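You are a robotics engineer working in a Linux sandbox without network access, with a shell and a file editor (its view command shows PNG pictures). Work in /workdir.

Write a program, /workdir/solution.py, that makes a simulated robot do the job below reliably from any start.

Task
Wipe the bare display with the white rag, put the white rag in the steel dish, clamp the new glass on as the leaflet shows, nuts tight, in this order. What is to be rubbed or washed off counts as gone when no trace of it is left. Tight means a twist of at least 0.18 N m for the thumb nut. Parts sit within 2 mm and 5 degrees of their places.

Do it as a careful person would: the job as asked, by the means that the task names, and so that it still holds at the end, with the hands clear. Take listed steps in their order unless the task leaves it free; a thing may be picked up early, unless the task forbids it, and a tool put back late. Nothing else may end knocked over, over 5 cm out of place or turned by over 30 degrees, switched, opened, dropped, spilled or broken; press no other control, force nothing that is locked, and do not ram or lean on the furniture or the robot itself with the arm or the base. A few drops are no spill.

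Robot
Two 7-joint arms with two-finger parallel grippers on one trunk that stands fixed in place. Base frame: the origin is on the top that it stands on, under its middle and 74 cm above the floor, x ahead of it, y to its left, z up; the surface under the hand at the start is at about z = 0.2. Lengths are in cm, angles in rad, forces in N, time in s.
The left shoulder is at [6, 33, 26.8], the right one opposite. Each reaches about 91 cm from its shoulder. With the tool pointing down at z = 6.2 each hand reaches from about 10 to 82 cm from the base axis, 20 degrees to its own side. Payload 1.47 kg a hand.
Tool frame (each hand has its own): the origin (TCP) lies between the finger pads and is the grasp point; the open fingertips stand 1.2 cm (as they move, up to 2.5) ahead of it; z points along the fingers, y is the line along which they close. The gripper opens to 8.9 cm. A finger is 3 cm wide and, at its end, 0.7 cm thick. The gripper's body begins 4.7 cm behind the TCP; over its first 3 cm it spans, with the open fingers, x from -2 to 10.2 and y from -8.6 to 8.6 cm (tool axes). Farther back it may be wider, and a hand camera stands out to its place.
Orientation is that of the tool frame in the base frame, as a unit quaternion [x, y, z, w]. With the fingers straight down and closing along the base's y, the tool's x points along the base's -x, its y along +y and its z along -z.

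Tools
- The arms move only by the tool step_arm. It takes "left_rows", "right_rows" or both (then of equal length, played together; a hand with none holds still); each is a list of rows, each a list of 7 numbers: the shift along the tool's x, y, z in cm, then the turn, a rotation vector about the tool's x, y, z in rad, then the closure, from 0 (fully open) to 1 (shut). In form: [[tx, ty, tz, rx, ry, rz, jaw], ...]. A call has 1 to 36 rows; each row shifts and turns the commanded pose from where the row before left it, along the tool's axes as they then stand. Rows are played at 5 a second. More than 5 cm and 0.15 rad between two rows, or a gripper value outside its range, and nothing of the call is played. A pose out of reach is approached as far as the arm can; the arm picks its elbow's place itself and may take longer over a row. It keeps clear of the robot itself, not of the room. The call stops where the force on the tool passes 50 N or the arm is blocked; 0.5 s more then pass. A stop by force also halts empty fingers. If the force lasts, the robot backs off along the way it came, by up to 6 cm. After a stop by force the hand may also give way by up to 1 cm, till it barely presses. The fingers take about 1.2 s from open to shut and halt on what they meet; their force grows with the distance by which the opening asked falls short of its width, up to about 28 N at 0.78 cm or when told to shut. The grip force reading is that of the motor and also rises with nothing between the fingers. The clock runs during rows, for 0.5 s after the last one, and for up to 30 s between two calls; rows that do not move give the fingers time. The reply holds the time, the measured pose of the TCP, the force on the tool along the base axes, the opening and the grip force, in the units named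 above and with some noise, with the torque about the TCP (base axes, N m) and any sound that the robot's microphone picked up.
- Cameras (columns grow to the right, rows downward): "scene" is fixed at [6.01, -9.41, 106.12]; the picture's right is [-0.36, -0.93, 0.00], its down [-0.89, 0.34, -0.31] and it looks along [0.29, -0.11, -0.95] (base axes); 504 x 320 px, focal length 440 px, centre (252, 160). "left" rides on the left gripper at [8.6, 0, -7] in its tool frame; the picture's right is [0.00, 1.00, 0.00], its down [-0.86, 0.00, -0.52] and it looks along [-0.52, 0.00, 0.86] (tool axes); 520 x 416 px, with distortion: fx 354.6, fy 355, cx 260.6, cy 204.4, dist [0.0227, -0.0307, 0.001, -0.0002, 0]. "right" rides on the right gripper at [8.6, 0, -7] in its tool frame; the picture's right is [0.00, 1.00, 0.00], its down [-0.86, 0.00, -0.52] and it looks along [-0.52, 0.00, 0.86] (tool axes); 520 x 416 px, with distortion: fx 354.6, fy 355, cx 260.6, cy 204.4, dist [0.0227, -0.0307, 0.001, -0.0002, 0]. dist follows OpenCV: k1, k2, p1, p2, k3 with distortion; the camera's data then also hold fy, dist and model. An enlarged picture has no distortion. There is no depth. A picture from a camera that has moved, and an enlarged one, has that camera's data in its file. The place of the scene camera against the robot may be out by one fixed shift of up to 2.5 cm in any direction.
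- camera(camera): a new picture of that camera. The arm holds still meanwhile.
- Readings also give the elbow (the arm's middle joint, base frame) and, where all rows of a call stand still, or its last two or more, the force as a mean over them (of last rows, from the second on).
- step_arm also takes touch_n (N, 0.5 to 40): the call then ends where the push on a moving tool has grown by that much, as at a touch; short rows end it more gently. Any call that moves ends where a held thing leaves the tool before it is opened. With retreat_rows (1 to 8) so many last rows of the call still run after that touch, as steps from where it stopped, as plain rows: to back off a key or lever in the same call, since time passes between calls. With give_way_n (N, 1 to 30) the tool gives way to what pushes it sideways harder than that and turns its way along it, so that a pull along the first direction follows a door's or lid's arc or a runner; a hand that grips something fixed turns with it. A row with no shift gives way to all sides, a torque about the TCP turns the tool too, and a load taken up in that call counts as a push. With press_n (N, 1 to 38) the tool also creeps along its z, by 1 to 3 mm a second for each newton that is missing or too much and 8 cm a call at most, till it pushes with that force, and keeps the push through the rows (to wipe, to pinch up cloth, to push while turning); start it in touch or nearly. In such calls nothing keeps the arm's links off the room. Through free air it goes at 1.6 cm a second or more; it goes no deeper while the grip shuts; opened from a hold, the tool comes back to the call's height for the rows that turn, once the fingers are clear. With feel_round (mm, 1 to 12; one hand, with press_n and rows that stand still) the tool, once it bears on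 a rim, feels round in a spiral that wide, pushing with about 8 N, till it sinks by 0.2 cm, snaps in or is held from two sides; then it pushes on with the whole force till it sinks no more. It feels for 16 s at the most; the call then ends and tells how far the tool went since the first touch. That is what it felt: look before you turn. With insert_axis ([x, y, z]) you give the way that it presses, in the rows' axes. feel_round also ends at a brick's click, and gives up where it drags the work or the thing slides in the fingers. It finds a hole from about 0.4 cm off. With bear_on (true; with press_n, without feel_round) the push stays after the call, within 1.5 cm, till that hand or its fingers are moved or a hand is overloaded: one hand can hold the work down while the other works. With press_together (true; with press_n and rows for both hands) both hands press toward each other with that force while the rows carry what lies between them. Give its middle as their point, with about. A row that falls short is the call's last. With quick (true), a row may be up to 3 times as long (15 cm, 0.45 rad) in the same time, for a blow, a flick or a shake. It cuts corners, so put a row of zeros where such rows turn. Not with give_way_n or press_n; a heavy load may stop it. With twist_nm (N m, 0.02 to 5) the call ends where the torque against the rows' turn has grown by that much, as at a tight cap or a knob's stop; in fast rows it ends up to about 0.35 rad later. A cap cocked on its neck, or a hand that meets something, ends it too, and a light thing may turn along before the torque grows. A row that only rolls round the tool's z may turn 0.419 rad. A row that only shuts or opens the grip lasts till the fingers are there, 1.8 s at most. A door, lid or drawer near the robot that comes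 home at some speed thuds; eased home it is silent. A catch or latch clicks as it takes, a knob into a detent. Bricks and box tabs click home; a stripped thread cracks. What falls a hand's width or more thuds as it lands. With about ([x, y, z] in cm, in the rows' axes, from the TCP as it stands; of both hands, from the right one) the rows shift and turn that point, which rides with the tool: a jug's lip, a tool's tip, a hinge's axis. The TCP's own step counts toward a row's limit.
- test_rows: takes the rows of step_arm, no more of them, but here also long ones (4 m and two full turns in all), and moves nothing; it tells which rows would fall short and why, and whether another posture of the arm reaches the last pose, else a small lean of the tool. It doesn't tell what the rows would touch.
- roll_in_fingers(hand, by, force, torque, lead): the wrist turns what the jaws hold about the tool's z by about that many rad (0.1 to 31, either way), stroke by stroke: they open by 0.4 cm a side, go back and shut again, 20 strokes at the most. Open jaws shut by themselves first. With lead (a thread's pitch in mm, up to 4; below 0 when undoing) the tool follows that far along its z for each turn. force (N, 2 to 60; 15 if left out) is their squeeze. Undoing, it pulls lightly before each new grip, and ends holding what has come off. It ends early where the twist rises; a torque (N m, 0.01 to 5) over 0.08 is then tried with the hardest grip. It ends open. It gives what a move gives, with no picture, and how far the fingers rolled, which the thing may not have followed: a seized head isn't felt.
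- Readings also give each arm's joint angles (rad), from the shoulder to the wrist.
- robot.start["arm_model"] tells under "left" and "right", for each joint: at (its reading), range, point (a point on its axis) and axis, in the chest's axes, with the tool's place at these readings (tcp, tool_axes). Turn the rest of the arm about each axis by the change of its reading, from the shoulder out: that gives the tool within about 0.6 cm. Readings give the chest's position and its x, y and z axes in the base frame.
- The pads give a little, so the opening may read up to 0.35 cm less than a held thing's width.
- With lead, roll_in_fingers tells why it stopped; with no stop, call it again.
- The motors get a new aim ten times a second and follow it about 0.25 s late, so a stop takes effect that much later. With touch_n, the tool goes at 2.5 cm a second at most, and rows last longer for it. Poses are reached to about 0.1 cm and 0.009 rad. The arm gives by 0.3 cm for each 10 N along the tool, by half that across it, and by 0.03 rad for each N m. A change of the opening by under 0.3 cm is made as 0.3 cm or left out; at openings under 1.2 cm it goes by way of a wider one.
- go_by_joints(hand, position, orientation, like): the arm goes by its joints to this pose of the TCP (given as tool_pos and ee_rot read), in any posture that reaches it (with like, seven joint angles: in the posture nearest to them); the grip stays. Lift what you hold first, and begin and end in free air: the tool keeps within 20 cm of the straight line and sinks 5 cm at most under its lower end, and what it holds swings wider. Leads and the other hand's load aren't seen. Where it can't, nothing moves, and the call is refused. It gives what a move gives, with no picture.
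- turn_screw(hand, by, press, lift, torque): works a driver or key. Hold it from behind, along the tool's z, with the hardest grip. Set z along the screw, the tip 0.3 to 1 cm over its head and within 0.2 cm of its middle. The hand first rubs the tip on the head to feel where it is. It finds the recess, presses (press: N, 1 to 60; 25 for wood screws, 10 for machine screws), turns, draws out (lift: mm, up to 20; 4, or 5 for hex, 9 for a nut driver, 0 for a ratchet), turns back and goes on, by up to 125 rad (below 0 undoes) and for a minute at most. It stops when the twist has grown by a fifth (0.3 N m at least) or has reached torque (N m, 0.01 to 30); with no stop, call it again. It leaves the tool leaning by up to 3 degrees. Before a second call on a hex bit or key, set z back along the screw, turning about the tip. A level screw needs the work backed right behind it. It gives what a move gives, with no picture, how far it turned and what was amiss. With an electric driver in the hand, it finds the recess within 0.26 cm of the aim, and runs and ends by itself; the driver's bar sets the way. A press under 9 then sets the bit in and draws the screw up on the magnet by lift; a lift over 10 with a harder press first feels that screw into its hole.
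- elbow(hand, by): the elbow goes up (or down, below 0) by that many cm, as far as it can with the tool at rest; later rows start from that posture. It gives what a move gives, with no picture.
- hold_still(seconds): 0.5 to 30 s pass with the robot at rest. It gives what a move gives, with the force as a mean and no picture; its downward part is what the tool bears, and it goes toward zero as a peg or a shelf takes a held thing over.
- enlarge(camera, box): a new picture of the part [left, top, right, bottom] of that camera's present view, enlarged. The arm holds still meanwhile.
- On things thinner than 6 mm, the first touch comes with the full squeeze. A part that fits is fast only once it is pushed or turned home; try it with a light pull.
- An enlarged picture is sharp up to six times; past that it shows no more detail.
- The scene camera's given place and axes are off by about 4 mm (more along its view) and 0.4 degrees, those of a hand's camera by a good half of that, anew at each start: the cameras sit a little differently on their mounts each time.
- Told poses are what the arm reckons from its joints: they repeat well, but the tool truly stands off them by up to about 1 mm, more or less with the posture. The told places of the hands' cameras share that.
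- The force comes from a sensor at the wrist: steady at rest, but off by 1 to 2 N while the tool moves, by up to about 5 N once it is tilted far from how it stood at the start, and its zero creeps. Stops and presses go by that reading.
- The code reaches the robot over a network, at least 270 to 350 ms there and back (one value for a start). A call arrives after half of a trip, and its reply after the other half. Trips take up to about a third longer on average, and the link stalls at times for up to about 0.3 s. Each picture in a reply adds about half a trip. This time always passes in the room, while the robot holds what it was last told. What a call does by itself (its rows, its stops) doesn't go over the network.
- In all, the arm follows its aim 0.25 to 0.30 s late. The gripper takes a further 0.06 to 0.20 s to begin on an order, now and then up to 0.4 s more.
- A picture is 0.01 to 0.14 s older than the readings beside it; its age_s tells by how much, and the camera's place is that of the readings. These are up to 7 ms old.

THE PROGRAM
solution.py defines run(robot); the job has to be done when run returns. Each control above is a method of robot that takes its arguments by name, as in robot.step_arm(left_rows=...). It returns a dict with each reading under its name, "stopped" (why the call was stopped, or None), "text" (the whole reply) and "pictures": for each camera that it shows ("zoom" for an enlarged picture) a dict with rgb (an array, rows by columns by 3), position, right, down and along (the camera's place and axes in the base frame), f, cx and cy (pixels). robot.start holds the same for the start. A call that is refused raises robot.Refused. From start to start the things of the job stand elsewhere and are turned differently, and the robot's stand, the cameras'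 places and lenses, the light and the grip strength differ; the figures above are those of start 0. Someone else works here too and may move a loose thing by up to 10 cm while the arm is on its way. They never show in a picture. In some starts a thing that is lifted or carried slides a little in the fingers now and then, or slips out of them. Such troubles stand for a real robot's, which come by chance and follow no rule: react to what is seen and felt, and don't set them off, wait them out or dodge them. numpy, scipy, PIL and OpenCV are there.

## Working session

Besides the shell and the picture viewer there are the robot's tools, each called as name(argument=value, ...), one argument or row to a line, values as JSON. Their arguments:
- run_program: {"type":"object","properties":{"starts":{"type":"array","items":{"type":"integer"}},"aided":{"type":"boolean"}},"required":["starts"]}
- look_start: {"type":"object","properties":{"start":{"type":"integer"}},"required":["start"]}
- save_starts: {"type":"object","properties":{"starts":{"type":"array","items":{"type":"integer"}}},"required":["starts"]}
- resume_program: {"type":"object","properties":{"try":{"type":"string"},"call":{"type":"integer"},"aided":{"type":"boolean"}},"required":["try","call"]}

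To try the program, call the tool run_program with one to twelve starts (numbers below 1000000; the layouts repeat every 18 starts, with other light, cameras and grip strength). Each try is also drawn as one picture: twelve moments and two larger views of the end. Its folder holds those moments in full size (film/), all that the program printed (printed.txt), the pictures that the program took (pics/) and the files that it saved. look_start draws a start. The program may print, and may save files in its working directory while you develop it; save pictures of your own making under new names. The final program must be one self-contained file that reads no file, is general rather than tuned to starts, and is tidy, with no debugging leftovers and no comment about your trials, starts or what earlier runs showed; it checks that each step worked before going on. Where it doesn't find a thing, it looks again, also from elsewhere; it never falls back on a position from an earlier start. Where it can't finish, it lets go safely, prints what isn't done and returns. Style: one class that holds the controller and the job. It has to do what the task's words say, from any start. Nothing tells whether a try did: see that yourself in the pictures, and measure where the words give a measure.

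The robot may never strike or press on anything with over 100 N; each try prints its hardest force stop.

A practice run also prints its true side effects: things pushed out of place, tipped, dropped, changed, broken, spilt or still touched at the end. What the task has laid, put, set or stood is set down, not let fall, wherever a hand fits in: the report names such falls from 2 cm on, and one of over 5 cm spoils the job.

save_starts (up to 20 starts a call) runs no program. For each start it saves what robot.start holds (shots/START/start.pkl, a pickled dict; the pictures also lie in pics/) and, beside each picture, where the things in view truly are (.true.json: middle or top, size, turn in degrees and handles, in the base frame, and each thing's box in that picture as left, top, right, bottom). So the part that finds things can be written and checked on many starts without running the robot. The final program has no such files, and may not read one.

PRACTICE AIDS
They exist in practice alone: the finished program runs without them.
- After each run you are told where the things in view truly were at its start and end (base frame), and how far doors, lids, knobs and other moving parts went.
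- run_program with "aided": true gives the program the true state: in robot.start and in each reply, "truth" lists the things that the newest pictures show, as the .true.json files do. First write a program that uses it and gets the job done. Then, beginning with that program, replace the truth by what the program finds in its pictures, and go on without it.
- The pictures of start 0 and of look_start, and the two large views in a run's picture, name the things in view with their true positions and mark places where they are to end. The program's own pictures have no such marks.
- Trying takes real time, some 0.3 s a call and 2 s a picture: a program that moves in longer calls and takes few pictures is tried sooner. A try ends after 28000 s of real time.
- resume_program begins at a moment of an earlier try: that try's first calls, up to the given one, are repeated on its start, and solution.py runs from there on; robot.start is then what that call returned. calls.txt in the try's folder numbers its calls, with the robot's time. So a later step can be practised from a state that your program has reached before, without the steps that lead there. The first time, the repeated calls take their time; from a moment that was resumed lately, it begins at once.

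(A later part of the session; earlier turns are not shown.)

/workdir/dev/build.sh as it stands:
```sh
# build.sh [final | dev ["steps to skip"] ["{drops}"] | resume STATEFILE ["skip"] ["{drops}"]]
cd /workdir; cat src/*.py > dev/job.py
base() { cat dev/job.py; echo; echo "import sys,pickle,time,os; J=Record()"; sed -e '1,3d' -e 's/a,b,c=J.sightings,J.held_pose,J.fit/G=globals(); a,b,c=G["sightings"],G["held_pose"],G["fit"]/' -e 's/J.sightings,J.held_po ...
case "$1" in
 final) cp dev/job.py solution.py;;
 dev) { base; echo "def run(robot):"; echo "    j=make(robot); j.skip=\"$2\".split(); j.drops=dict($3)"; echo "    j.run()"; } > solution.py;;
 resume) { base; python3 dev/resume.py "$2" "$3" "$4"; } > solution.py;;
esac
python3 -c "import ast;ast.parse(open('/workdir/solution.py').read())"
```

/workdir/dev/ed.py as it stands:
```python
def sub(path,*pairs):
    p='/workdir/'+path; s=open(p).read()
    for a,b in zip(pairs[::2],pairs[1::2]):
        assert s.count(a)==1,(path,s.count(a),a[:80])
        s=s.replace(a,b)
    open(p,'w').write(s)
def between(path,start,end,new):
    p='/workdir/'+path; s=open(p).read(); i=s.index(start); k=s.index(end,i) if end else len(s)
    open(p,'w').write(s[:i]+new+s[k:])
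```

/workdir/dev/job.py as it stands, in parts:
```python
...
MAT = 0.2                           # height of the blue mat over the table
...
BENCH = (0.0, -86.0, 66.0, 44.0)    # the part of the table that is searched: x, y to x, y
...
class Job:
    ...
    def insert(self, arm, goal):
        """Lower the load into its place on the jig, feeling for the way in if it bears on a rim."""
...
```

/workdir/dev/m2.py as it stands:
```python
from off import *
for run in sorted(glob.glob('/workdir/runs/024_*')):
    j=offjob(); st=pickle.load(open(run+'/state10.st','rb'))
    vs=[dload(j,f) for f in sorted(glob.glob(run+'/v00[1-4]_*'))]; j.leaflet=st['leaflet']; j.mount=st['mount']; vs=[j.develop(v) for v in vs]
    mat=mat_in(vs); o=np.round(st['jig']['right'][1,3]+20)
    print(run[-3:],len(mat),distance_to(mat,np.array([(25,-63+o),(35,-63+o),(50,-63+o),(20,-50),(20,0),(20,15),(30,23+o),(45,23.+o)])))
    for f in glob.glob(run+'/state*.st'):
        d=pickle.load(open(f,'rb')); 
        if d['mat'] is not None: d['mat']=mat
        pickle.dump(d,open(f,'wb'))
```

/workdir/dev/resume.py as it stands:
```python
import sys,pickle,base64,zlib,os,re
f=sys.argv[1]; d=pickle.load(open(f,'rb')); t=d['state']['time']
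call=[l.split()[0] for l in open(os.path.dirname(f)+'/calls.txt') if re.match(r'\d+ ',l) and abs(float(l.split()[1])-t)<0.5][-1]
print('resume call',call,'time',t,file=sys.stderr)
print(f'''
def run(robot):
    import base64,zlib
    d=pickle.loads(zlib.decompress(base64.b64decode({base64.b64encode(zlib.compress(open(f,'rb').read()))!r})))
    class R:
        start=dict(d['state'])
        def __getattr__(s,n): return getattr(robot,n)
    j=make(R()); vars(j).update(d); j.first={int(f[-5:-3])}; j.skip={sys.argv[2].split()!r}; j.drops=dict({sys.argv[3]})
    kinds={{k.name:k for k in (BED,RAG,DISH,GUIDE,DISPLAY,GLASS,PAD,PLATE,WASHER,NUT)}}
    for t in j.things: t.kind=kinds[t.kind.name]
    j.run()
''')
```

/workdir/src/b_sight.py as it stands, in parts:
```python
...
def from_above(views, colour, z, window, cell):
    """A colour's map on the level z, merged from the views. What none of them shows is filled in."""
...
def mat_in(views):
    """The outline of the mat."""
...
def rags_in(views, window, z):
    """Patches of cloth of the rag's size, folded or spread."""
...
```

View /workdir/dev/m.png

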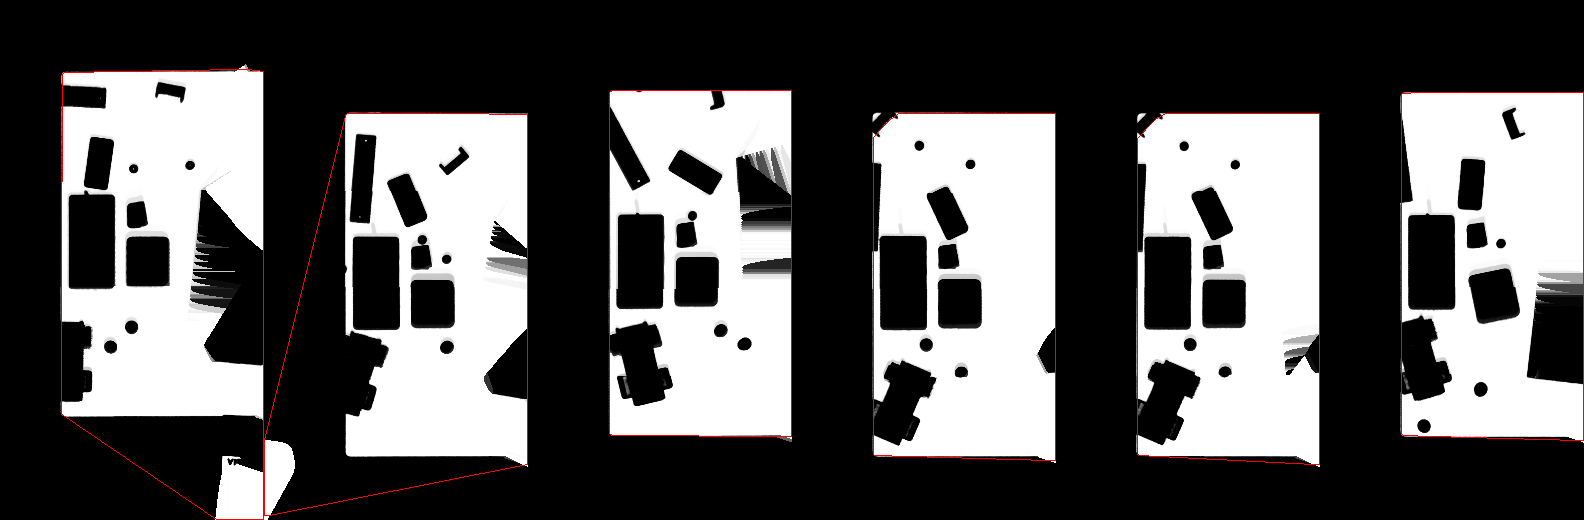

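```bash
cd /workdir && cat > dev/e2.py <<'EOF'
import sys; sys.path.insert(0,'/workdir/dev')
from ed import *
between('src/b_sight.py','def mat_in(','def rags_in(','''def mat_in(views):
    """The corners of the mat, the largest blue patch on the bench."""
    cell = 0.25
    count, labels = cv2.connectedComponents((from_above(views, "mat", MAT, BENCH, cell) > 0.5).astype(np.uint8))
    if count < 2:
        raise RuntimeError("the mat was not found")
    mat = labels == 1 + np.bincount(labels.ravel())[1:].argmax()
    near, right, far, left = (cell * np.percentile(side[side.any(1)].argmax(1), 20)
                              for side in (mat, mat.T, mat[:, ::-1], mat.T[:, ::-1]))
    x0, y0, x1, y1 = np.add(BENCH, (near, right, -far, -left)) - cell / 2
    return np.array([(x0, y0), (x1, y0), (x1, y1), (x0, y1)])


''')
EOF
python3 dev/e2.py; sh dev/build.sh; sed -i 's/print(run.*/print(run[-3:],mat[[0,2]].ravel(),st["jig"]["right"][:2,3])/' dev/m2.py; cd dev && python3 m2.py; cd ..; for s in 131 141 177; do sh dev/build.sh resume runs/024_start$s/state10.st; done
```

```text
128 [ 19.88 -62.88  65.88  23.12] [ 27.93 -19.94]
131 [ 20.12 -63.12  65.88  23.12] [ 27.99 -20.14]
132 [ 15.38 -68.38  65.88  17.88] [ 23.19 -25.  ]
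133 [ 20.12 -57.88  65.88  28.12] [ 27.91 -15.08]
134 [ 19.88 -62.88  65.88  22.88] [ 28.06 -19.96]
138 [ 20.12 -57.88  65.88  28.12] [ 28.08 -14.87]
141 [ 19.88 -62.88  65.88  23.12] [ 28.08 -20.  ]
142 [ 19.88 -57.88  65.88  28.12] [ 28.08 -14.99]
145 [ 19.88 -63.12  65.88  23.12] [ 28.05 -20.16]
151 [ 20.12 -57.88  65.88  27.88] [ 28.09 -14.98]
159 [ 20.12 -63.12  65.88  23.12] [ 27.97 -20.11]
177 [ 20.12 -63.62  65.88  22.88] [ 28.41 -20.08]resume call 179 time 362.3
resume call 189 time 380.9
resume call 180 time 375.6
```

```bash
cd /workdir && grep -n "jig (\|sits" runs/024_start177/log.txt | cut -c1-200; grep -n "jig (\|sits" runs/024_start132/log.txt | cut -c1-200;  grep -h "jig (" runs/02[24]_*/log.txt | cut -c15-200
```

```text
16:[  54.0|   99]   jig (28.41 -20.08 0.00 89.9° t0.0) [ 0.23 -0.11  0.1 ] [ 0.15 -0.08  0.19]
18:[  79.5|  135]   jig (27.93 -20.15 0.00 89.8° t0.0) [-0.    0.25 -0.09] [0.19 0.17 0.31]
48:[ 256.9|  946]   sits 28 True (-0.05 0.08 0.05 0.7° t0.5) 0.95/1.00 TRUE [28.0, -26.5] [1.4, 2.6] y-89.0 t0
58:[ 286.6|  995]   sits 32 True (-0.12 0.03 -0.01 0.1° t0.5) 0.84/1.00 TRUE [28.1, -20.0] [1.8, 2.1] y-90.0 t0
66:[ 314.1| 1039]   sits 36 True (0.06 -0.05 -0.03 0.3° t0.5) 0.93/1.00 TRUE [28.1, -20.0] [2.1, 2.3] y-90.0 t0
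74:[ 344.6| 1095]   sits 40 True (0.07 -0.09 -0.00 0.1° t0.4) 1.00/1.00 TRUE [28.1, -20.0] [2.2, 3.0] y90.0 t0
82:[ 375.6| 1150]   sits 44 True (0.04 -0.04 0.05 0.0° t0.2) 0.83/0.92 TRUE [28.1, -20.0] [2.9, 3.7] y-90.0 t0
16:[  54.4|   93]   jig (23.19 -25.00 0.00 89.9° t0.0) [-0.28 -0.29  0.14] [ 0.01 -0.13 -0.01]
18:[  80.3|  127]   jig (22.93 -25.03 0.00 89.8° t0.0) [0.05 0.26 0.26] [-0.03  0.04 -0.06]
46:[ 242.8|  829]   sits 28 True (-0.05 -0.03 0.04 0.2° t0.8) 0.99/1.00 TRUE [23.0, -31.5] [1.4, 2.6] y-90.0 t0
54:[ 271.4|  867]   sits 32 True (-0.10 0.08 -0.00 0.3° t0.1) 0.91/1.00 TRUE [23.0, -25.0] [1.8, 2.1] y-90.0 t0
63:[ 329.6|  965]   sits 36 True (0.08 -0.04 0.00 0.1° t0.0) 1.00/1.00 TRUE [23.0, -25.1] [2.1, 2.3] y-90.0 t0
71:[ 365.0| 1020]   sits 40 True (0.04 -0.07 0.00 -0.4° t1.0) 0.95/1.00 TRUE [23.0, -25.0] [2.3, 3.0] y-90.0 t0
79:[ 398.1| 1074]   sits 44 True (-0.03 -0.01 0.05 0.1° t0.3) 0.89/0.91 TRUE [23.0, -25.0] [2.9, 3.7] y-90.0 t0
88:[ 430.7| 1125]   sits 48 True (-0.08 -0.05 0.09 -0.0° t0.2) 0.92/1.00 TRUE [23.0, -34.6] [3.7, 4.2] y-69.0 t0
97:[ 461.1| 1174]   sits 52 True (0.05 -0.02 0.07 -0.0° t0.3) 0.88/1.00 TRUE [23.1, -15.4] [3.7, 4.2] y68.0 t0
105:[ 491.5| 1222]   sits 56 True (0.08 -0.01 0.14 -0.0° t0.1) 0.98/1.00 TRUE [23.0, -34.6] [4.8, 6.2] y-90.0 t0
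113:[ 524.2| 1282]   sits 60 True (0.07 0.08 0.15 -0.0° t0.4) 0.96/1.00 TRUE [23.0, -15.4] [4.8, 6.2] y112.0 t0
123:[ 886.4| 1839]   sits 61 True (-0.07 0.04 0.17 -0.0° t0.1) 0.83/1.00 TRUE [23.0, -34.6] [4.3, 5.7] y38.0 t0
126:[ 908.3| 1875]   sits 62 True (0.10 0.04 0.16 -0.0° t0.1) 0.85/1.00 TRUE [23.0, -15.4] [4.2, 5.6] y-4.0 t0
   jig (28.08 -25.00 0.00 90.0° t0.0) [-0.12  0.08  0.15] [-0.07 -0.04 -0.12]
   jig (27.83 -25.00 0.00 90.1° t0.0) [-0.09  0.31 -0.27] [0.   0.13 0.08]
   jig (27.97 -20.12 0.00 89.9° t0.0) [ 0.02 -0.09 -0.21] [ 0.   -0.22 -0.01]
   jig (28.00 -19.98 0.00 89.9° t0.0) [-0.05 -0.25  0.11] [0.15 0.11 0.08]
   jig (27.99 -20.01 0.00 89.7° t0.0) [0.   0.03 0.25] [0.1  0.14 0.11]
   jig (28.07 -20.05 0.00 90.0° t0.0) [ 0.04 -0.04 -0.15] [0.04 0.16 0.04]
   jig (27.91 -24.96 0.00 90.2° t0.0) [-0.08  0.03  0.52] [ 0.07 -0.06  0.09]
   jig (28.02 -25.00 0.00 90.1° t0.0) [ 0.26 -0.41 -0.44] [-0.05  0.   -0.13]
   jig (28.08 -15.00 0.00 90.1° t0.0) [ 0.08  0.06 -0.22] [-0.12 -0.14 -0.17]
   jig (27.91 -14.97 0.00 89.9° t0.0) [ 0.22 -0.34 -0.35] [ 0.21 -0.1   0.16]
   jig (28.09 -24.96 0.00 89.9° t0.0) [ 0.03 -0.05  0.05] [-0.13  0.15 -0.21]
   jig (27.86 -25.02 0.00 89.9° t0.0) [-0.15 -0.17 -0.14] [0.08 0.   0.05]
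   jig (28.03 -19.92 0.00 89.8° t0.0) [ 0.11 -0.19 -0.29] [0.09 0.05 0.04]
   jig (27.96 -20.07 0.00 90.0° t0.0) [-0.15  0.03 -0.01] [-0.07  0.07 -0.11]
   jig (28.01 -20.13 0.00 90.0° t0.0) [-0.03  0.18 -0.45] [-0.13 -0.07 -0.12]
   jig (27.98 -19.88 0.00 90.0° t0.0) [ 0.16 -0.08 -0.07] [-0.09  0.   -0.13]
   jig (22.90 -19.91 0.00 90.0° t0.0) [-0.05 -0.12 -0.25] [0.04 0.12 0.01]
   jig (22.99 -20.11 0.00 89.9° t0.0) [-0.05  0.09 -0.24] [0.13 0.06 0.21]
   jig (23.12 -15.01 0.00 90.0° t0.0) [-0.25 -0.07  0.03] [ 0.13 -0.26  0.12]
   jig (22.97 -14.97 0.00 90.1° t0.0) [ 0.17  0.01 -0.3 ] [ 0.16 -0.    0.18]
   jig (27.88 -14.97 0.00 89.9° t0.0) [-0.28  0.05 -0.01] [ 0.03  0.15 -0.01]
   jig (28.03 -15.01 0.00 89.9° t0.0) [-0.14 -0.02 -0.09] [-0.02 -0.03 -0.03]
   jig (27.96 -24.94 0.00 90.2° t0.0) [-0.56  0.1   0.46] [0.12 0.26 0.18]
   jig (27.95 -25.05 0.00 90.1° t0.0) [-0.14  0.28  0.21] [0.13 0.04 0.23]
   jig (27.93 -19.94 0.00 90.1° t0.0) [ 0.24 -0.02 -0.39] [ 0.04 -0.29  0.05]
   jig (28.07 -20.01 0.00 89.9° t0.0) [ 0.03 -0.37  0.24] [0.23 0.13 0.24]
   jig (27.99 -20.14 0.00 89.9° t0.0) [-0.05  0.19  0.12] [0.12 0.06 0.22]
   jig (27.99 -19.90 0.00 90.0° t0.0) [-0.1  -0.25  0.17] [ 0.23 -0.09  0.22]
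   jig (23.19 -25.00 0.00 89.9° t0.0) [-0.28 -0.29  0.14] [ 0.01 -0.13 -0.01]
   jig (22.93 -25.03 0.00 89.8° t0.0) [0.05 0.26 0.26] [-0.03  0.04 -0.06]
   jig (27.91 -15.08 0.00 90.1° t0.0) [ 0.49 -0.16 -0.36] [-0.05  0.13 -0.08]
   jig (27.97 -14.92 0.00 89.9° t0.0) [ 0.42  0.58 -0.61] [-0.19 -0.12 -0.14]
   jig (28.06 -19.96 0.00 89.9° t0.0) [-0.13  0.06  0.46] [-0.14  0.36 -0.19]
   jig (27.85 -20.09 0.00 89.9° t0.0) [-0.01  0.02  0.  ] [0.19 0.04 0.2 ]
   jig (28.08 -14.87 0.00 90.3° t0.0) [-0.17 -0.07  0.03] [-0.06 -0.18 -0.06]
   jig (28.03 -15.13 0.00 89.8° t0.0) [0.01 0.15 0.09] [-0.05  0.1  -0.04]
   jig (28.08 -20.00 0.00 90.1° t0.0) [-0.02 -0.2  -0.33] [-0.07  0.27 -0.14]
   jig (27.95 -20.01 0.00 90.1° t0.0) [-0.32  0.1   0.06] [0.02 0.1  0.03]
   jig (28.08 -14.99 0.00 89.9° t0.0) [0.15 0.09 0.  ] [-0.14  0.23 -0.16]
   jig (27.89 -15.04 0.00 90.2° t0.0) [-0.24 -0.14 -0.13] [0.03 0.05 0.  ]
   jig (28.05 -20.16 0.00 90.0° t0.0) [-0.51  0.08 -0.04] [ 0.13 -0.28  0.13]
   jig (27.96 -19.92 0.00 90.1° t0.0) [-0.25  0.16  0.39] [-0.05  0.09 -0.03]
   jig (28.09 -14.98 0.00 90.0° t0.0) [-0.15  0.07 -0.21] [0.07 0.02 0.13]
   jig (27.95 -15.02 0.00 90.1° t0.0) [ 0.04 -0.1   0.05] [0.14 0.19 0.18]
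   jig (27.97 -20.11 0.00 89.7° t0.0) [-0.15 -0.07  0.12] [ 0.26 -0.03  0.32]
   jig (28.04 -19.98 0.00 89.9° t0.0) [ 0.03  0.17 -0.29] [-0.08  0.12 -0.12]
   jig (28.41 -20.08 0.00 89.9° t0.0) [ 0.23 -0.11  0.1 ] [ 0.15 -0.08  0.19]
   jig (27.93 -20.15 0.00 89.8° t0.0) [-0.    0.25 -0.09] [0.19 0.17 0.31]
```

```bash
cd /workdir && sed -n 1,84p runs/024_start177/log.txt | cut -c1-190
```

```text
[   0.0|    0] == survey #0
[  30.6|   48]   spot 4 jig None True (28.56 -20.46 1.41 90.1° t0.1) 0.79+1.00/1.00  
[  30.6|   50]   spot 4 dish None True (41.71 -14.95 0.15 94.3° t0.7) 0.76+0.57/1.00  
[  30.6|   50]   spot 4 rag None True (39.60 -27.20 0.20 90.0° t0.0) 0.96+0.91/1.00 0.79+0.79/1.00 [19, 29] 
[  30.6|   59]   spot 4 display None True (26.62 -0.79 1.27 -13.2° t0.1) 0.69+0.95/1.00  
[  30.6|   61]   spot 4 glass None True (29.18 9.83 1.24 166.8° t0.4) 0.80+1.00/1.00  
[  30.6|   63]   spot 4 end guide None True (46.46 -62.40 0.25 166.2° t0.5) 0.70+0.96/1.00  
[  30.6|   64]   spot 4 pad None True (42.10 -43.07 0.24 31.1° t0.3) 0.88+1.00/1.00 0.55+0.59/1.00  
[  30.6|   68]   spot 4 pressure plate None True (23.40 -49.46 0.36 61.9° t0.5) 0.83+0.99/1.00  
[  30.6|   68]   spot 4 washer None True (27.98 -64.32 0.18 0.0° t0.1) 0.78+0.81/1.00 0.78+0.77/1.00  
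[  30.6|   68]   spot 4 washer None True (41.21 -32.21 0.19 0.0° t0.0) 0.78+0.81/1.00 0.78+0.77/1.00  
[  30.6|   68]   spot 4 nut None True (53.31 0.18 0.22 -0.0° t0.0) 0.90+0.81/1.00  
[  30.6|   69]   spot 4 nut None True (47.56 -3.09 0.22 0.0° t0.0) 0.90+0.81/1.00 0.89+0.71/1.00  
[  30.6|   69]   leaflet (53.75 -25.25 0.00 -91.0° t0.0)
[  30.6|   69] == measure_jig #1
[  54.0|   99]   jig (28.41 -20.08 0.00 89.9° t0.0) [ 0.23 -0.11  0.1 ] [ 0.15 -0.08  0.19]
[  54.0|   99] == measure_jig #2
[  79.5|  135]   jig (27.93 -20.15 0.00 89.8° t0.0) [-0.    0.25 -0.09] [0.19 0.17 0.31]
[  79.5|  135] == wipe_display #3
[  83.8|  143]   spot 13 rag 1.0 True (38.76 -25.94 0.20 90.0° t0.0) 0.99+0.87/1.00 [22] TRUE [38.9, -26.3] None yNone tNone
[  88.2|  150]   spot 14 rag 1.0 True (39.03 -26.27 0.20 90.0° t0.0) 1.00+0.92/1.00 [22] TRUE [38.9, -26.3] None yNone tNone
[  88.2|  150]   take ('left', 'upright') (38.76 -25.94 3.28 -135.0° t0.0) open 6.8 merit 3.97
[  98.8|  172]   grip 1.09 27.7 (39.01 -26.30 3.32 -134.7° t0.1) [-0.6, -0.1, 0.8]
[ 105.6|  215]   spot 16 display 1.0 True (26.67 -0.77 1.24 -13.6° t0.4) 0.61+0.88/0.69  TRUE [26.7, -0.6] [1.3, 1.6] y-13.0 t0
[ 116.5|  273]   lower to 4.38 touch 4.81 part 1.73
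[ 135.6|  402]   spot 18 display 1.0 True (26.70 -0.85 1.16 -13.6° t0.5) 0.72+0.91/0.78  TRUE [26.7, -0.6] [1.3, 1.6] y-13.0 t0
[ 135.6|  402]   smear 0.001 0.001
[ 145.7|  460]   lower to 4.38 touch 4.76 part 1.68
[ 165.6|  596]   spot 20 display 1.0 True (26.66 -0.75 1.17 -13.6° t0.6) 0.63+0.85/0.69  TRUE [26.7, -0.6] [1.3, 1.6] y-13.0 t0
[ 165.6|  596]   smear 0.327 0.001
[ 176.4|  650]   lower to 4.38 touch 4.85 part 1.77
[ 195.5|  777]   spot 22 display 1.0 True (26.62 -0.88 1.11 -13.6° t0.4) 0.73+0.98/0.78  TRUE [26.7, -0.6] [1.3, 1.6] y-13.0 t0
[ 195.5|  777]   smear 0.005 0.001
[ 195.5|  777] == stow_rag #4
[ 200.6|  809]   spot 23 dish 1.0 True (41.47 -14.97 0.02 89.9° t0.3) 0.81+0.82/0.82  TRUE [41.5, -14.8] [0.2, 2.4] y-90.0 t0
[ 208.8|  855]   lower to 3.38 touch 3.93 part 0.85
[ 214.2|  872]   spot 24 rag 8.0 True (41.38 -12.99 0.85 90.0° t0.0) 0.99+0.77/1.00 [26] TRUE [41.5, -12.9] None yNone tNone
[ 214.2|  872]   spot 24 dish 1.0 True (41.54 -14.97 -0.01 89.8° t0.4) 0.85+0.92/0.94  TRUE [41.5, -14.8] [0.2, 2.4] y-90.0 t0
[ 214.2|  872] == place_on_jig guide #5
[ 222.9|  883]   spot 25 end guide 1.0 True (46.10 -61.81 0.15 166.0° t0.2) 0.88+0.84/1.00  TRUE [46.0, -61.6] [0.2, 1.4] y-14.0 t0
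[ 222.9|  883]   take ('right', 'folded') (46.46 -62.40 2.39 -13.8° t0.0) open 8.2 merit 3.81
[ 232.6|  893]   grip 6.79 21.8 (46.12 -61.80 2.39 -14.1° t0.2) [0.1, 0.1, 0.4]
[ 234.3|  898]   hold 26 (0.11 -0.02 -0.13 -0.6° t0.1) 0.72/1.00 at (45.96 -61.73 7.44 165.3° t0.3) TRUE [45.9, -61.5] [7.5, 8.8] y-14.0 t0
[ 244.6|  920]   hold 27 (0.13 -0.02 -0.06 0.3° t0.5) 0.86/1.00 at (28.38 -26.45 3.03 89.9° t0.7) TRUE [28.1, -26.4] [3.0, 4.3] y-90.0 t1
[ 248.5|  926]   lower to 3.30 touch 4.56 part 2.18
[ 253.8|  939]    STOPPED step_arm stopped in row 3 (right hand): it sank and bears again, or is held from two sides; the commanded pose is now the measured one
[ 253.8|  939]    FELT {'the right tool went since the first touch': [-0.25, -0.03, -0.81]}
[ 256.9|  946]   sits 28 True (-0.05 0.08 0.05 0.7° t0.5) 0.95/1.00 TRUE [28.0, -26.5] [1.4, 2.6] y-89.0 t0
[ 256.9|  946] == place_on_jig display #6
[ 261.1|  954]   spot 29 display 1.0 True (27.00 -0.53 1.18 -13.4° t0.1) 0.26+0.93/1.00  TRUE [26.7, -0.6] [1.3, 1.6] y-13.0 t0
[ 261.1|  954]   take ('right', 'folded') (26.62 -0.88 3.26 -13.6° t0.0) open 7.1 merit 4.16
[ 269.8|  964]   grip 5.73 16.1 (26.97 -0.54 3.31 -13.3° t0.1) [0.0, -0.1, 0.5]
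[ 271.5|  970]   hold 30 (-0.01 0.04 -0.14 0.2° t0.3) 0.93/1.00 at (26.96 -0.51 7.79 -13.0° t0.3) TRUE [26.7, -0.6] [7.8, 8.1] y-13.0 t0
[ 277.0|  980]   hold 31 (-0.04 0.00 0.03 0.1° t0.2) 0.97/1.00 at (28.36 -20.05 3.11 -89.9° t0.1) TRUE [28.0, -20.0] [3.1, 3.4] y-90.0 t0
[ 280.6|  985]   lower to 3.39 touch 4.53 part 2.46
[ 283.6|  990]    STOPPED step_arm stopped in row 3 (right hand): it sank and bears again, or is held from two sides; the commanded pose is now the measured one
[ 283.6|  990]    FELT {'the right tool went since the first touch': [-0.01, -0.01, -0.54]}
[ 286.6|  995]   sits 32 True (-0.12 0.03 -0.01 0.1° t0.5) 0.84/1.00 TRUE [28.1, -20.0] [1.8, 2.1] y-90.0 t0
[ 286.6|  995] == place_on_jig glass #7
[ 291.1| 1002]   spot 33 glass 1.0 True (29.56 10.19 1.15 166.7° t0.2) 0.90+0.94/1.00 0.37+0.30/1.00  TRUE [29.3, 10.1] [1.3, 1.5] y-13.0 t0
[ 291.1| 1002]   take ('right', 'folded') (29.18 9.83 3.17 -13.2° t0.0) open 7.1 merit 4.14
[ 299.8| 1010]   grip 5.69 16.6 (29.52 10.20 3.19 -13.2° t0.1) [-0.3, 0.0, 2.7]
[ 301.5| 1015]   hold 34 (-0.02 -0.02 -0.18 0.2° t0.2) 0.91/1.00 at (29.55 10.21 7.75 167.0° t0.3) TRUE [29.3, 10.2] [7.9, 8.0] y-13.0 t0
[ 307.3| 1027]   hold 35 (0.09 -0.03 -0.02 0.0° t0.3) 0.99/1.00 at (28.42 -19.97 3.03 90.0° t0.1) TRUE [28.1, -19.9] [3.1, 3.3] y-90.0 t0
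[ 311.2| 1033]   lower to 3.72 touch 4.16 part 2.09
[ 314.1| 1039]   sits 36 True (0.06 -0.05 -0.03 0.3° t0.5) 0.93/1.00 TRUE [28.1, -20.0] [2.1, 2.3] y-90.0 t0
[ 314.1| 1039] == place_on_jig pad #8
[ 319.7| 1049]   spot 37 pad 1.0 True (41.65 -42.66 0.13 31.0° t0.3) 0.95+1.00/1.00 0.59+0.55/1.00  TRUE [41.4, -42.4] [0.2, 0.9] y31.0 t0
[ 319.7| 1049]   take ('right', 'folded') (42.10 -43.07 2.52 -148.9° t0.0) open 6.9 merit 4.17
[ 329.2| 1061]   grip 5.34 14.6 (41.67 -42.64 2.56 -149.0° t0.2) [-0.4, 0.7, 3.2]
[ 330.9| 1067]   hold 38 (-0.04 -0.00 -0.16 0.2° t0.0) 0.98/0.66 at (41.58 -42.71 7.27 31.2° t0.2) TRUE [41.4, -42.5] [7.4, 8.1] y31.0 t0
[ 337.9| 1082]   hold 39 (-0.03 -0.04 0.02 -0.0° t0.5) 1.00/1.00 at (28.40 -20.14 3.07 89.5° t0.5) TRUE [28.1, -20.1] [3.1, 3.8] y90.0 t0
[ 341.7| 1088]   lower to 4.28 touch 4.70 part 2.23
[ 344.6| 1095]   sits 40 True (0.07 -0.09 -0.00 0.1° t0.4) 1.00/1.00 TRUE [28.1, -20.0] [2.2, 3.0] y90.0 t0
[ 344.6| 1095] == place_on_jig plate #9
[ 350.6| 1106]   spot 41 pressure plate 1.0 True (23.05 -49.15 0.27 61.6° t0.3) 0.83+0.92/0.92  TRUE [23.0, -48.8] [0.2, 1.0] y-118.0 t0
[ 350.6| 1106]   take ('right', 'folded') (22.27 -51.58 2.61 -118.1° t0.0) open 6.4 merit 2.91
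[ 359.9| 1119]   grip 4.99 22.0 (21.90 -51.24 2.66 -118.5° t0.1) [0.4, 0.0, -0.2]
[ 361.6| 1123]   hold 42 (0.10 -0.03 -0.09 0.2° t0.3) 0.99/0.56 at (23.08 -49.08 7.40 61.7° t0.5) TRUE [23.0, -48.8] [7.4, 8.2] y-118.0 t0
[ 366.1| 1133]   hold 43 (-0.02 -0.00 -0.01 -0.1° t0.2) 1.00/0.56 at (28.40 -20.09 6.15 89.9° t0.5) TRUE [28.1, -20.0] [6.1, 7.0] y-90.0 t0
[ 372.7| 1143]   lower to 4.94 touch 5.42 part 2.92
[ 375.6| 1150]   sits 44 True (0.04 -0.04 0.05 0.0° t0.2) 0.83/0.92 TRUE [28.1, -20.0] [2.9, 3.7] y-90.0 t0
[ 375.6| 1150] == place_on_jig washer #10
[ 383.5| 1161]   spot 45 washer 1.0 True (27.61 -63.72 0.18 0.0° t0.2) 0.96+0.94/1.00 0.12+0.08/1.00  TRUE [27.6, -63.5] [-0.1, 0.8] y55.0 t8
```

```bash
cd /workdir && sh dev/build.sh resume runs/024_start177/state10.st "turn_nut secure_nut"
```

```text
resume call 180 time 375.6
```

resume_program(
  try="024_start177",
  call=180,
  aided=true,
)

```text
start 177: the program ran to its end; ended at 577 s after 96 calls; force stops 0; side effects: none; picture: runs/025_start177/film.png
truly, at the start (base frame, cm): white rag middle [38.9, -26.3, 1.5], its own corners [[40.6, -23.7, 2.2], [41.4, -24.4, 1.6], [41.2, -24.4, 1.0], [39.9, -24.1, 0.5]], 31% lying open; bare display middle [26.7, -0.6, 1.5], turned -13.0 degrees; dish top [41.5, -14.8, 0.6], turned -90.0 degrees; end guide middle [46.0, -61.6, 0.8], turned -14.0 degrees; cover glass middle [29.3, 10.1, 1.4], turned -13.0 degrees; silicone pad middle [41.4, -42.4, 0.6], turned 31.0 degrees; pressure plate middle [23.0, -48.8, 0.6], turned -118.0 degrees; nylon washer middle [40.6, -31.6, 0.5], turned 1.0 degrees; nylon washer middle [27.6, -63.5, 0.4], turned 55.0 degrees; thumb nut middle [47.6, -2.9, 0.9], turned 118.0 degrees; thumb nut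 middle [53.4, 0.3, 0.9], turned 134.0 degrees; steel dish middle [41.5, -14.8, 1.3], turned -90.0 degrees; glass rest middle [28.1, 5.2, 0.8], turned -103.0 degrees; leaflet middle [62.5, -25.6, 13.5], turned -94.0 degrees
truly, at the end (base frame, cm): white rag middle [41.5, -12.9, 1.8], its own corners [[44.1, -13.5, 2.7], [44.7, -14.7, 0.9], [45.1, -13.1, 0.9], [42.4, -9.6, 0.9]], 39% lying open; dish top [41.5, -14.8, 0.6], turned -90.0 degrees; end guide middle [28.0, -26.6, 2.0], turned -90.0 degrees; silicone pad middle [28.0, -20.0, 2.6], turned 90.0 degrees; pressure plate middle [28.0, -20.0, 3.3], turned -90.0 degrees; nylon washer middle [28.0, -10.4, 4.0], turned 0.0 degrees; thumb nut middle [28.0, -29.6, 5.5], turned 113.0 degrees; thumb nut middle [28.0, -10.4, 5.5], turned -46.0 degrees; stock carton middle [65.1, 31.4, 7.5], turned 3.0 degrees; stock carton middle [65.3, 31.7, 4.5], turned 0.0 degrees
Mishap: the washer hangs askew in the fingers.
The job is done.
```

```bash
cd /workdir && cut -c1-200 runs/025_start177/log.txt | head -50; ls runs | tail -3
```

```text
[ 375.6|    0] == place_on_jig washer #10
[ 383.8|   12]   spot 1 washer 1.0 True (27.62 -63.71 0.13 0.0° t0.2) 0.89+0.83/1.00 0.10+0.00/1.00  TRUE [27.6, -63.5] [-0.1, 0.8] y55.0 t8
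[ 383.8|   12]   take ('right', 'folded') (27.98 -65.02 2.77 90.0° t0.0) open 3.4 merit 1.42
[ 391.3|   18]   lower to 2.12 touch 2.59 
[ 394.6|   22]   grip 1.95 15.9 (27.60 -64.43 2.64 89.9° t0.2) [-0.9, 0.4, 3.0]
[ 396.2|   27]   hold 2 (0.05 -0.06 -0.01 -0.1° t6.6) 0.92/1.00 at (27.69 -63.71 7.21 89.8° t6.4) TRUE [27.7, -63.5] [7.1, 8.0] y56.0 t9
Mishap: the washer hangs askew in the fingers.
[ 403.3|   37]   lower to 5.58 free 5.63 part 3.05
[ 407.8|   43]   lower to 2.10 touch 2.68 part 0.10
[ 410.9|   46]   aside (28.05 -58.00 0.20 0.2° t0.0)
[ 414.2|   52]   spot 3 washer 1.0 True (28.13 -57.93 0.20 0.0° t0.0) 0.96+0.90/1.00 0.00+0.00/1.00  TRUE [28.1, -57.7] [0.2, 0.7] y-31.0 t0
[ 414.2|   52]   take ('right', 'folded') (28.05 -58.00 2.77 0.2° t0.0) open 3.4 merit 4.19
[ 421.6|   58]   lower to 2.12 touch 2.60 
[ 425.0|   62]   grip 1.91 16.1 (28.16 -57.97 2.67 0.2° t0.3) [-0.5, 0.2, 3.2]
[ 426.7|   65]   hold 4 (-0.07 -0.01 0.02 0.0° t1.1) 0.81/1.00 at (28.05 -57.93 7.30 0.2° t1.2) TRUE [28.1, -57.7] [7.3, 7.8] y-31.0 t0
[ 432.9|   73]   hold 5 (-0.07 -0.07 0.01 0.0° t1.2) 0.92/1.00 at (28.46 -29.73 6.20 89.8° t1.0) TRUE [28.1, -29.5] [6.2, 6.7] y59.0 t1
[ 436.5|   77]   lower to 5.75 touch 8.26 part 5.72
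[ 451.8|  113]    STOPPED step_arm stopped in row 3 (right hand): it sank and bears again, or is held from two sides; the commanded pose is now the measured one
[ 451.8|  113]    FELT {'the right tool went since the first touch': [-0.08, 0.1, 0.03]}
[ 454.5|  121]   sits 6 True (-0.04 -0.05 0.07 -0.0° t0.3) 0.92/1.00 TRUE [28.1, -29.5] [3.7, 4.2] y68.0 t0
[ 454.5|  121] == place_on_jig washer #11
[ 459.5|  129]   spot 7 washer 1.0 True (40.85 -31.84 0.18 0.0° t0.0) 0.97+0.90/1.00 0.00+0.00/1.00  TRUE [40.6, -31.6] [0.2, 0.7] y1.0 t0
[ 459.5|  129]   take ('right', 'folded') (41.21 -32.21 2.77 90.0° t0.0) open 3.4 merit 4.19
[ 467.1|  137]   lower to 2.12 touch 2.59 
[ 470.1|  141]   grip 1.99 16.3 (40.89 -31.83 2.64 90.2° t0.1) [-0.4, 0.3, 3.2]
[ 471.8|  146]   hold 8 (-0.08 -0.11 0.00 0.0° t1.2) 1.00/1.00 at (40.99 -31.91 7.24 90.2° t1.4) TRUE [40.7, -31.7] [7.3, 7.8] y1.0 t0
[ 476.1|  154]   hold 9 (0.02 0.02 0.02 0.0° t1.4) 0.81/1.00 at (28.37 -10.45 6.20 90.0° t1.4) TRUE [28.0, -10.4] [6.3, 6.8] y1.0 t0
[ 479.8|  159]   lower to 5.77 touch 8.21 part 5.66
[ 496.5|  205]    STOPPED step_arm stopped in row 3 (right hand): it sank and bears again, or is held from two sides; the commanded pose is now the measured one
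[ 496.5|  205]    FELT {'the right tool went since the first touch': [-0.12, 0.09, -0.06]}
[ 499.9|  216]   sits 10 True (0.13 0.01 0.00 -0.0° t0.1) 0.90/1.00 TRUE [28.0, -10.4] [3.7, 4.2] y0.0 t0
[ 499.9|  216] == place_on_jig nut #12
[ 505.6|  225]   spot 11 nut 1.0 True (47.93 -2.86 0.27 -0.0° t0.0) 0.97+0.96/1.00 0.03+0.08/1.00  TRUE [47.6, -2.9] [0.2, 1.6] y118.0 t0
[ 505.6|  225]   take ('right', 'folded') (47.56 -3.09 2.98 90.0° t0.0) open 4.1 merit 4.19
[ 515.3|  235]   grip 2.61 15.9 (47.91 -2.88 2.96 89.8° t0.1) [0.0, 0.1, 0.4]
[ 516.9|  239]   hold 12 (-0.18 -0.08 -0.01 0.0° t1.0) 0.94/1.00 at (48.06 -3.02 6.98 89.8° t1.0) TRUE [47.8, -2.9] [7.1, 8.5] y113.0 t0
[ 523.2|  251]   hold 13 (0.39 -0.03 -0.14 -0.0° t0.5) 0.79/1.00 at (28.37 -29.28 6.10 89.8° t0.6) TRUE [28.0, -29.4] [5.8, 7.2] y113.0 t1
[ 526.4|  255]   lower to 7.23 touch 9.04 part 6.11
[ 530.7|  262]    STOPPED step_arm stopped in row 3 (right hand): it sank and bears again, or is held from two sides; the commanded pose is now the measured one
[ 530.7|  262]    FELT {'the right tool went since the first touch': [-0.11, 0.14, -0.97]}
[ 533.2|  266]   sits 14 True (-0.07 0.04 0.16 -0.0° t0.4) 0.96/1.00 TRUE [28.0, -29.6] [4.8, 6.2] y113.0 t0
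[ 533.2|  266] == place_on_jig nut #13
[ 546.2|  281]   spot 15 nut 1.0 True (53.37 0.17 0.29 0.0° t0.1) 0.97+0.92/1.00 0.03+0.17/1.00  TRUE [53.4, 0.3] [0.2, 1.6] y134.0 t0
[ 546.2|  281]   take ('left', 'upright') (53.31 0.18 2.98 -90.0° t0.0) open 4.1 merit 3.65
[ 556.6|  292]   grip 2.81 22.0 (53.42 0.13 2.95 -89.9° t0.3) [0.0, -0.1, -0.9]
[ 558.3|  296]   hold 16 (-0.16 0.05 0.11 0.0° t0.8) 0.94/1.00 at (53.29 0.32 7.07 -89.9° t0.8) TRUE [53.3, 0.3] [7.1, 8.5] y134.0 t0
[ 565.5|  308]   hold 17 (0.02 0.03 0.02 0.0° t0.3) 1.00/1.00 at (27.93 -10.53 6.19 89.7° t0.2) TRUE [28.0, -10.4] [6.1, 7.5] y-46.0 t0
[ 569.8|  314]   lower to 6.97 touch 7.58 part 4.94
[ 572.5|  318]   sits 18 True (0.02 0.00 0.16 0.0° t0.3) 0.96/1.00 TRUE [28.0, -10.4] [4.8, 6.2] y-46.0 t0
[ 572.5|  318] == recover #18
024_start159
024_start177
025_start177
```

```bash
cd /workdir && sh dev/build.sh dev "wipe_display stow_rag turn_nut secure_nut" "glass=0.5,display=0.4,washer=0.25,nut=0.25,pad=0.3,plate=0.3,guide=0.3" && tail -5 solution.py
```

```text
def load(f):
    d=pickle.load(open(f,'rb')); d['rgb']=d['rgb'].astype(np.float32); return Record(**d)
def run(robot):
    j=make(robot); j.skip="wipe_display stow_rag turn_nut secure_nut".split(); j.drops=dict(glass=0.5,display=0.4,washer=0.25,nut=0.25,pad=0.3,plate=0.3,guide=0.3)
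    j.run()
```

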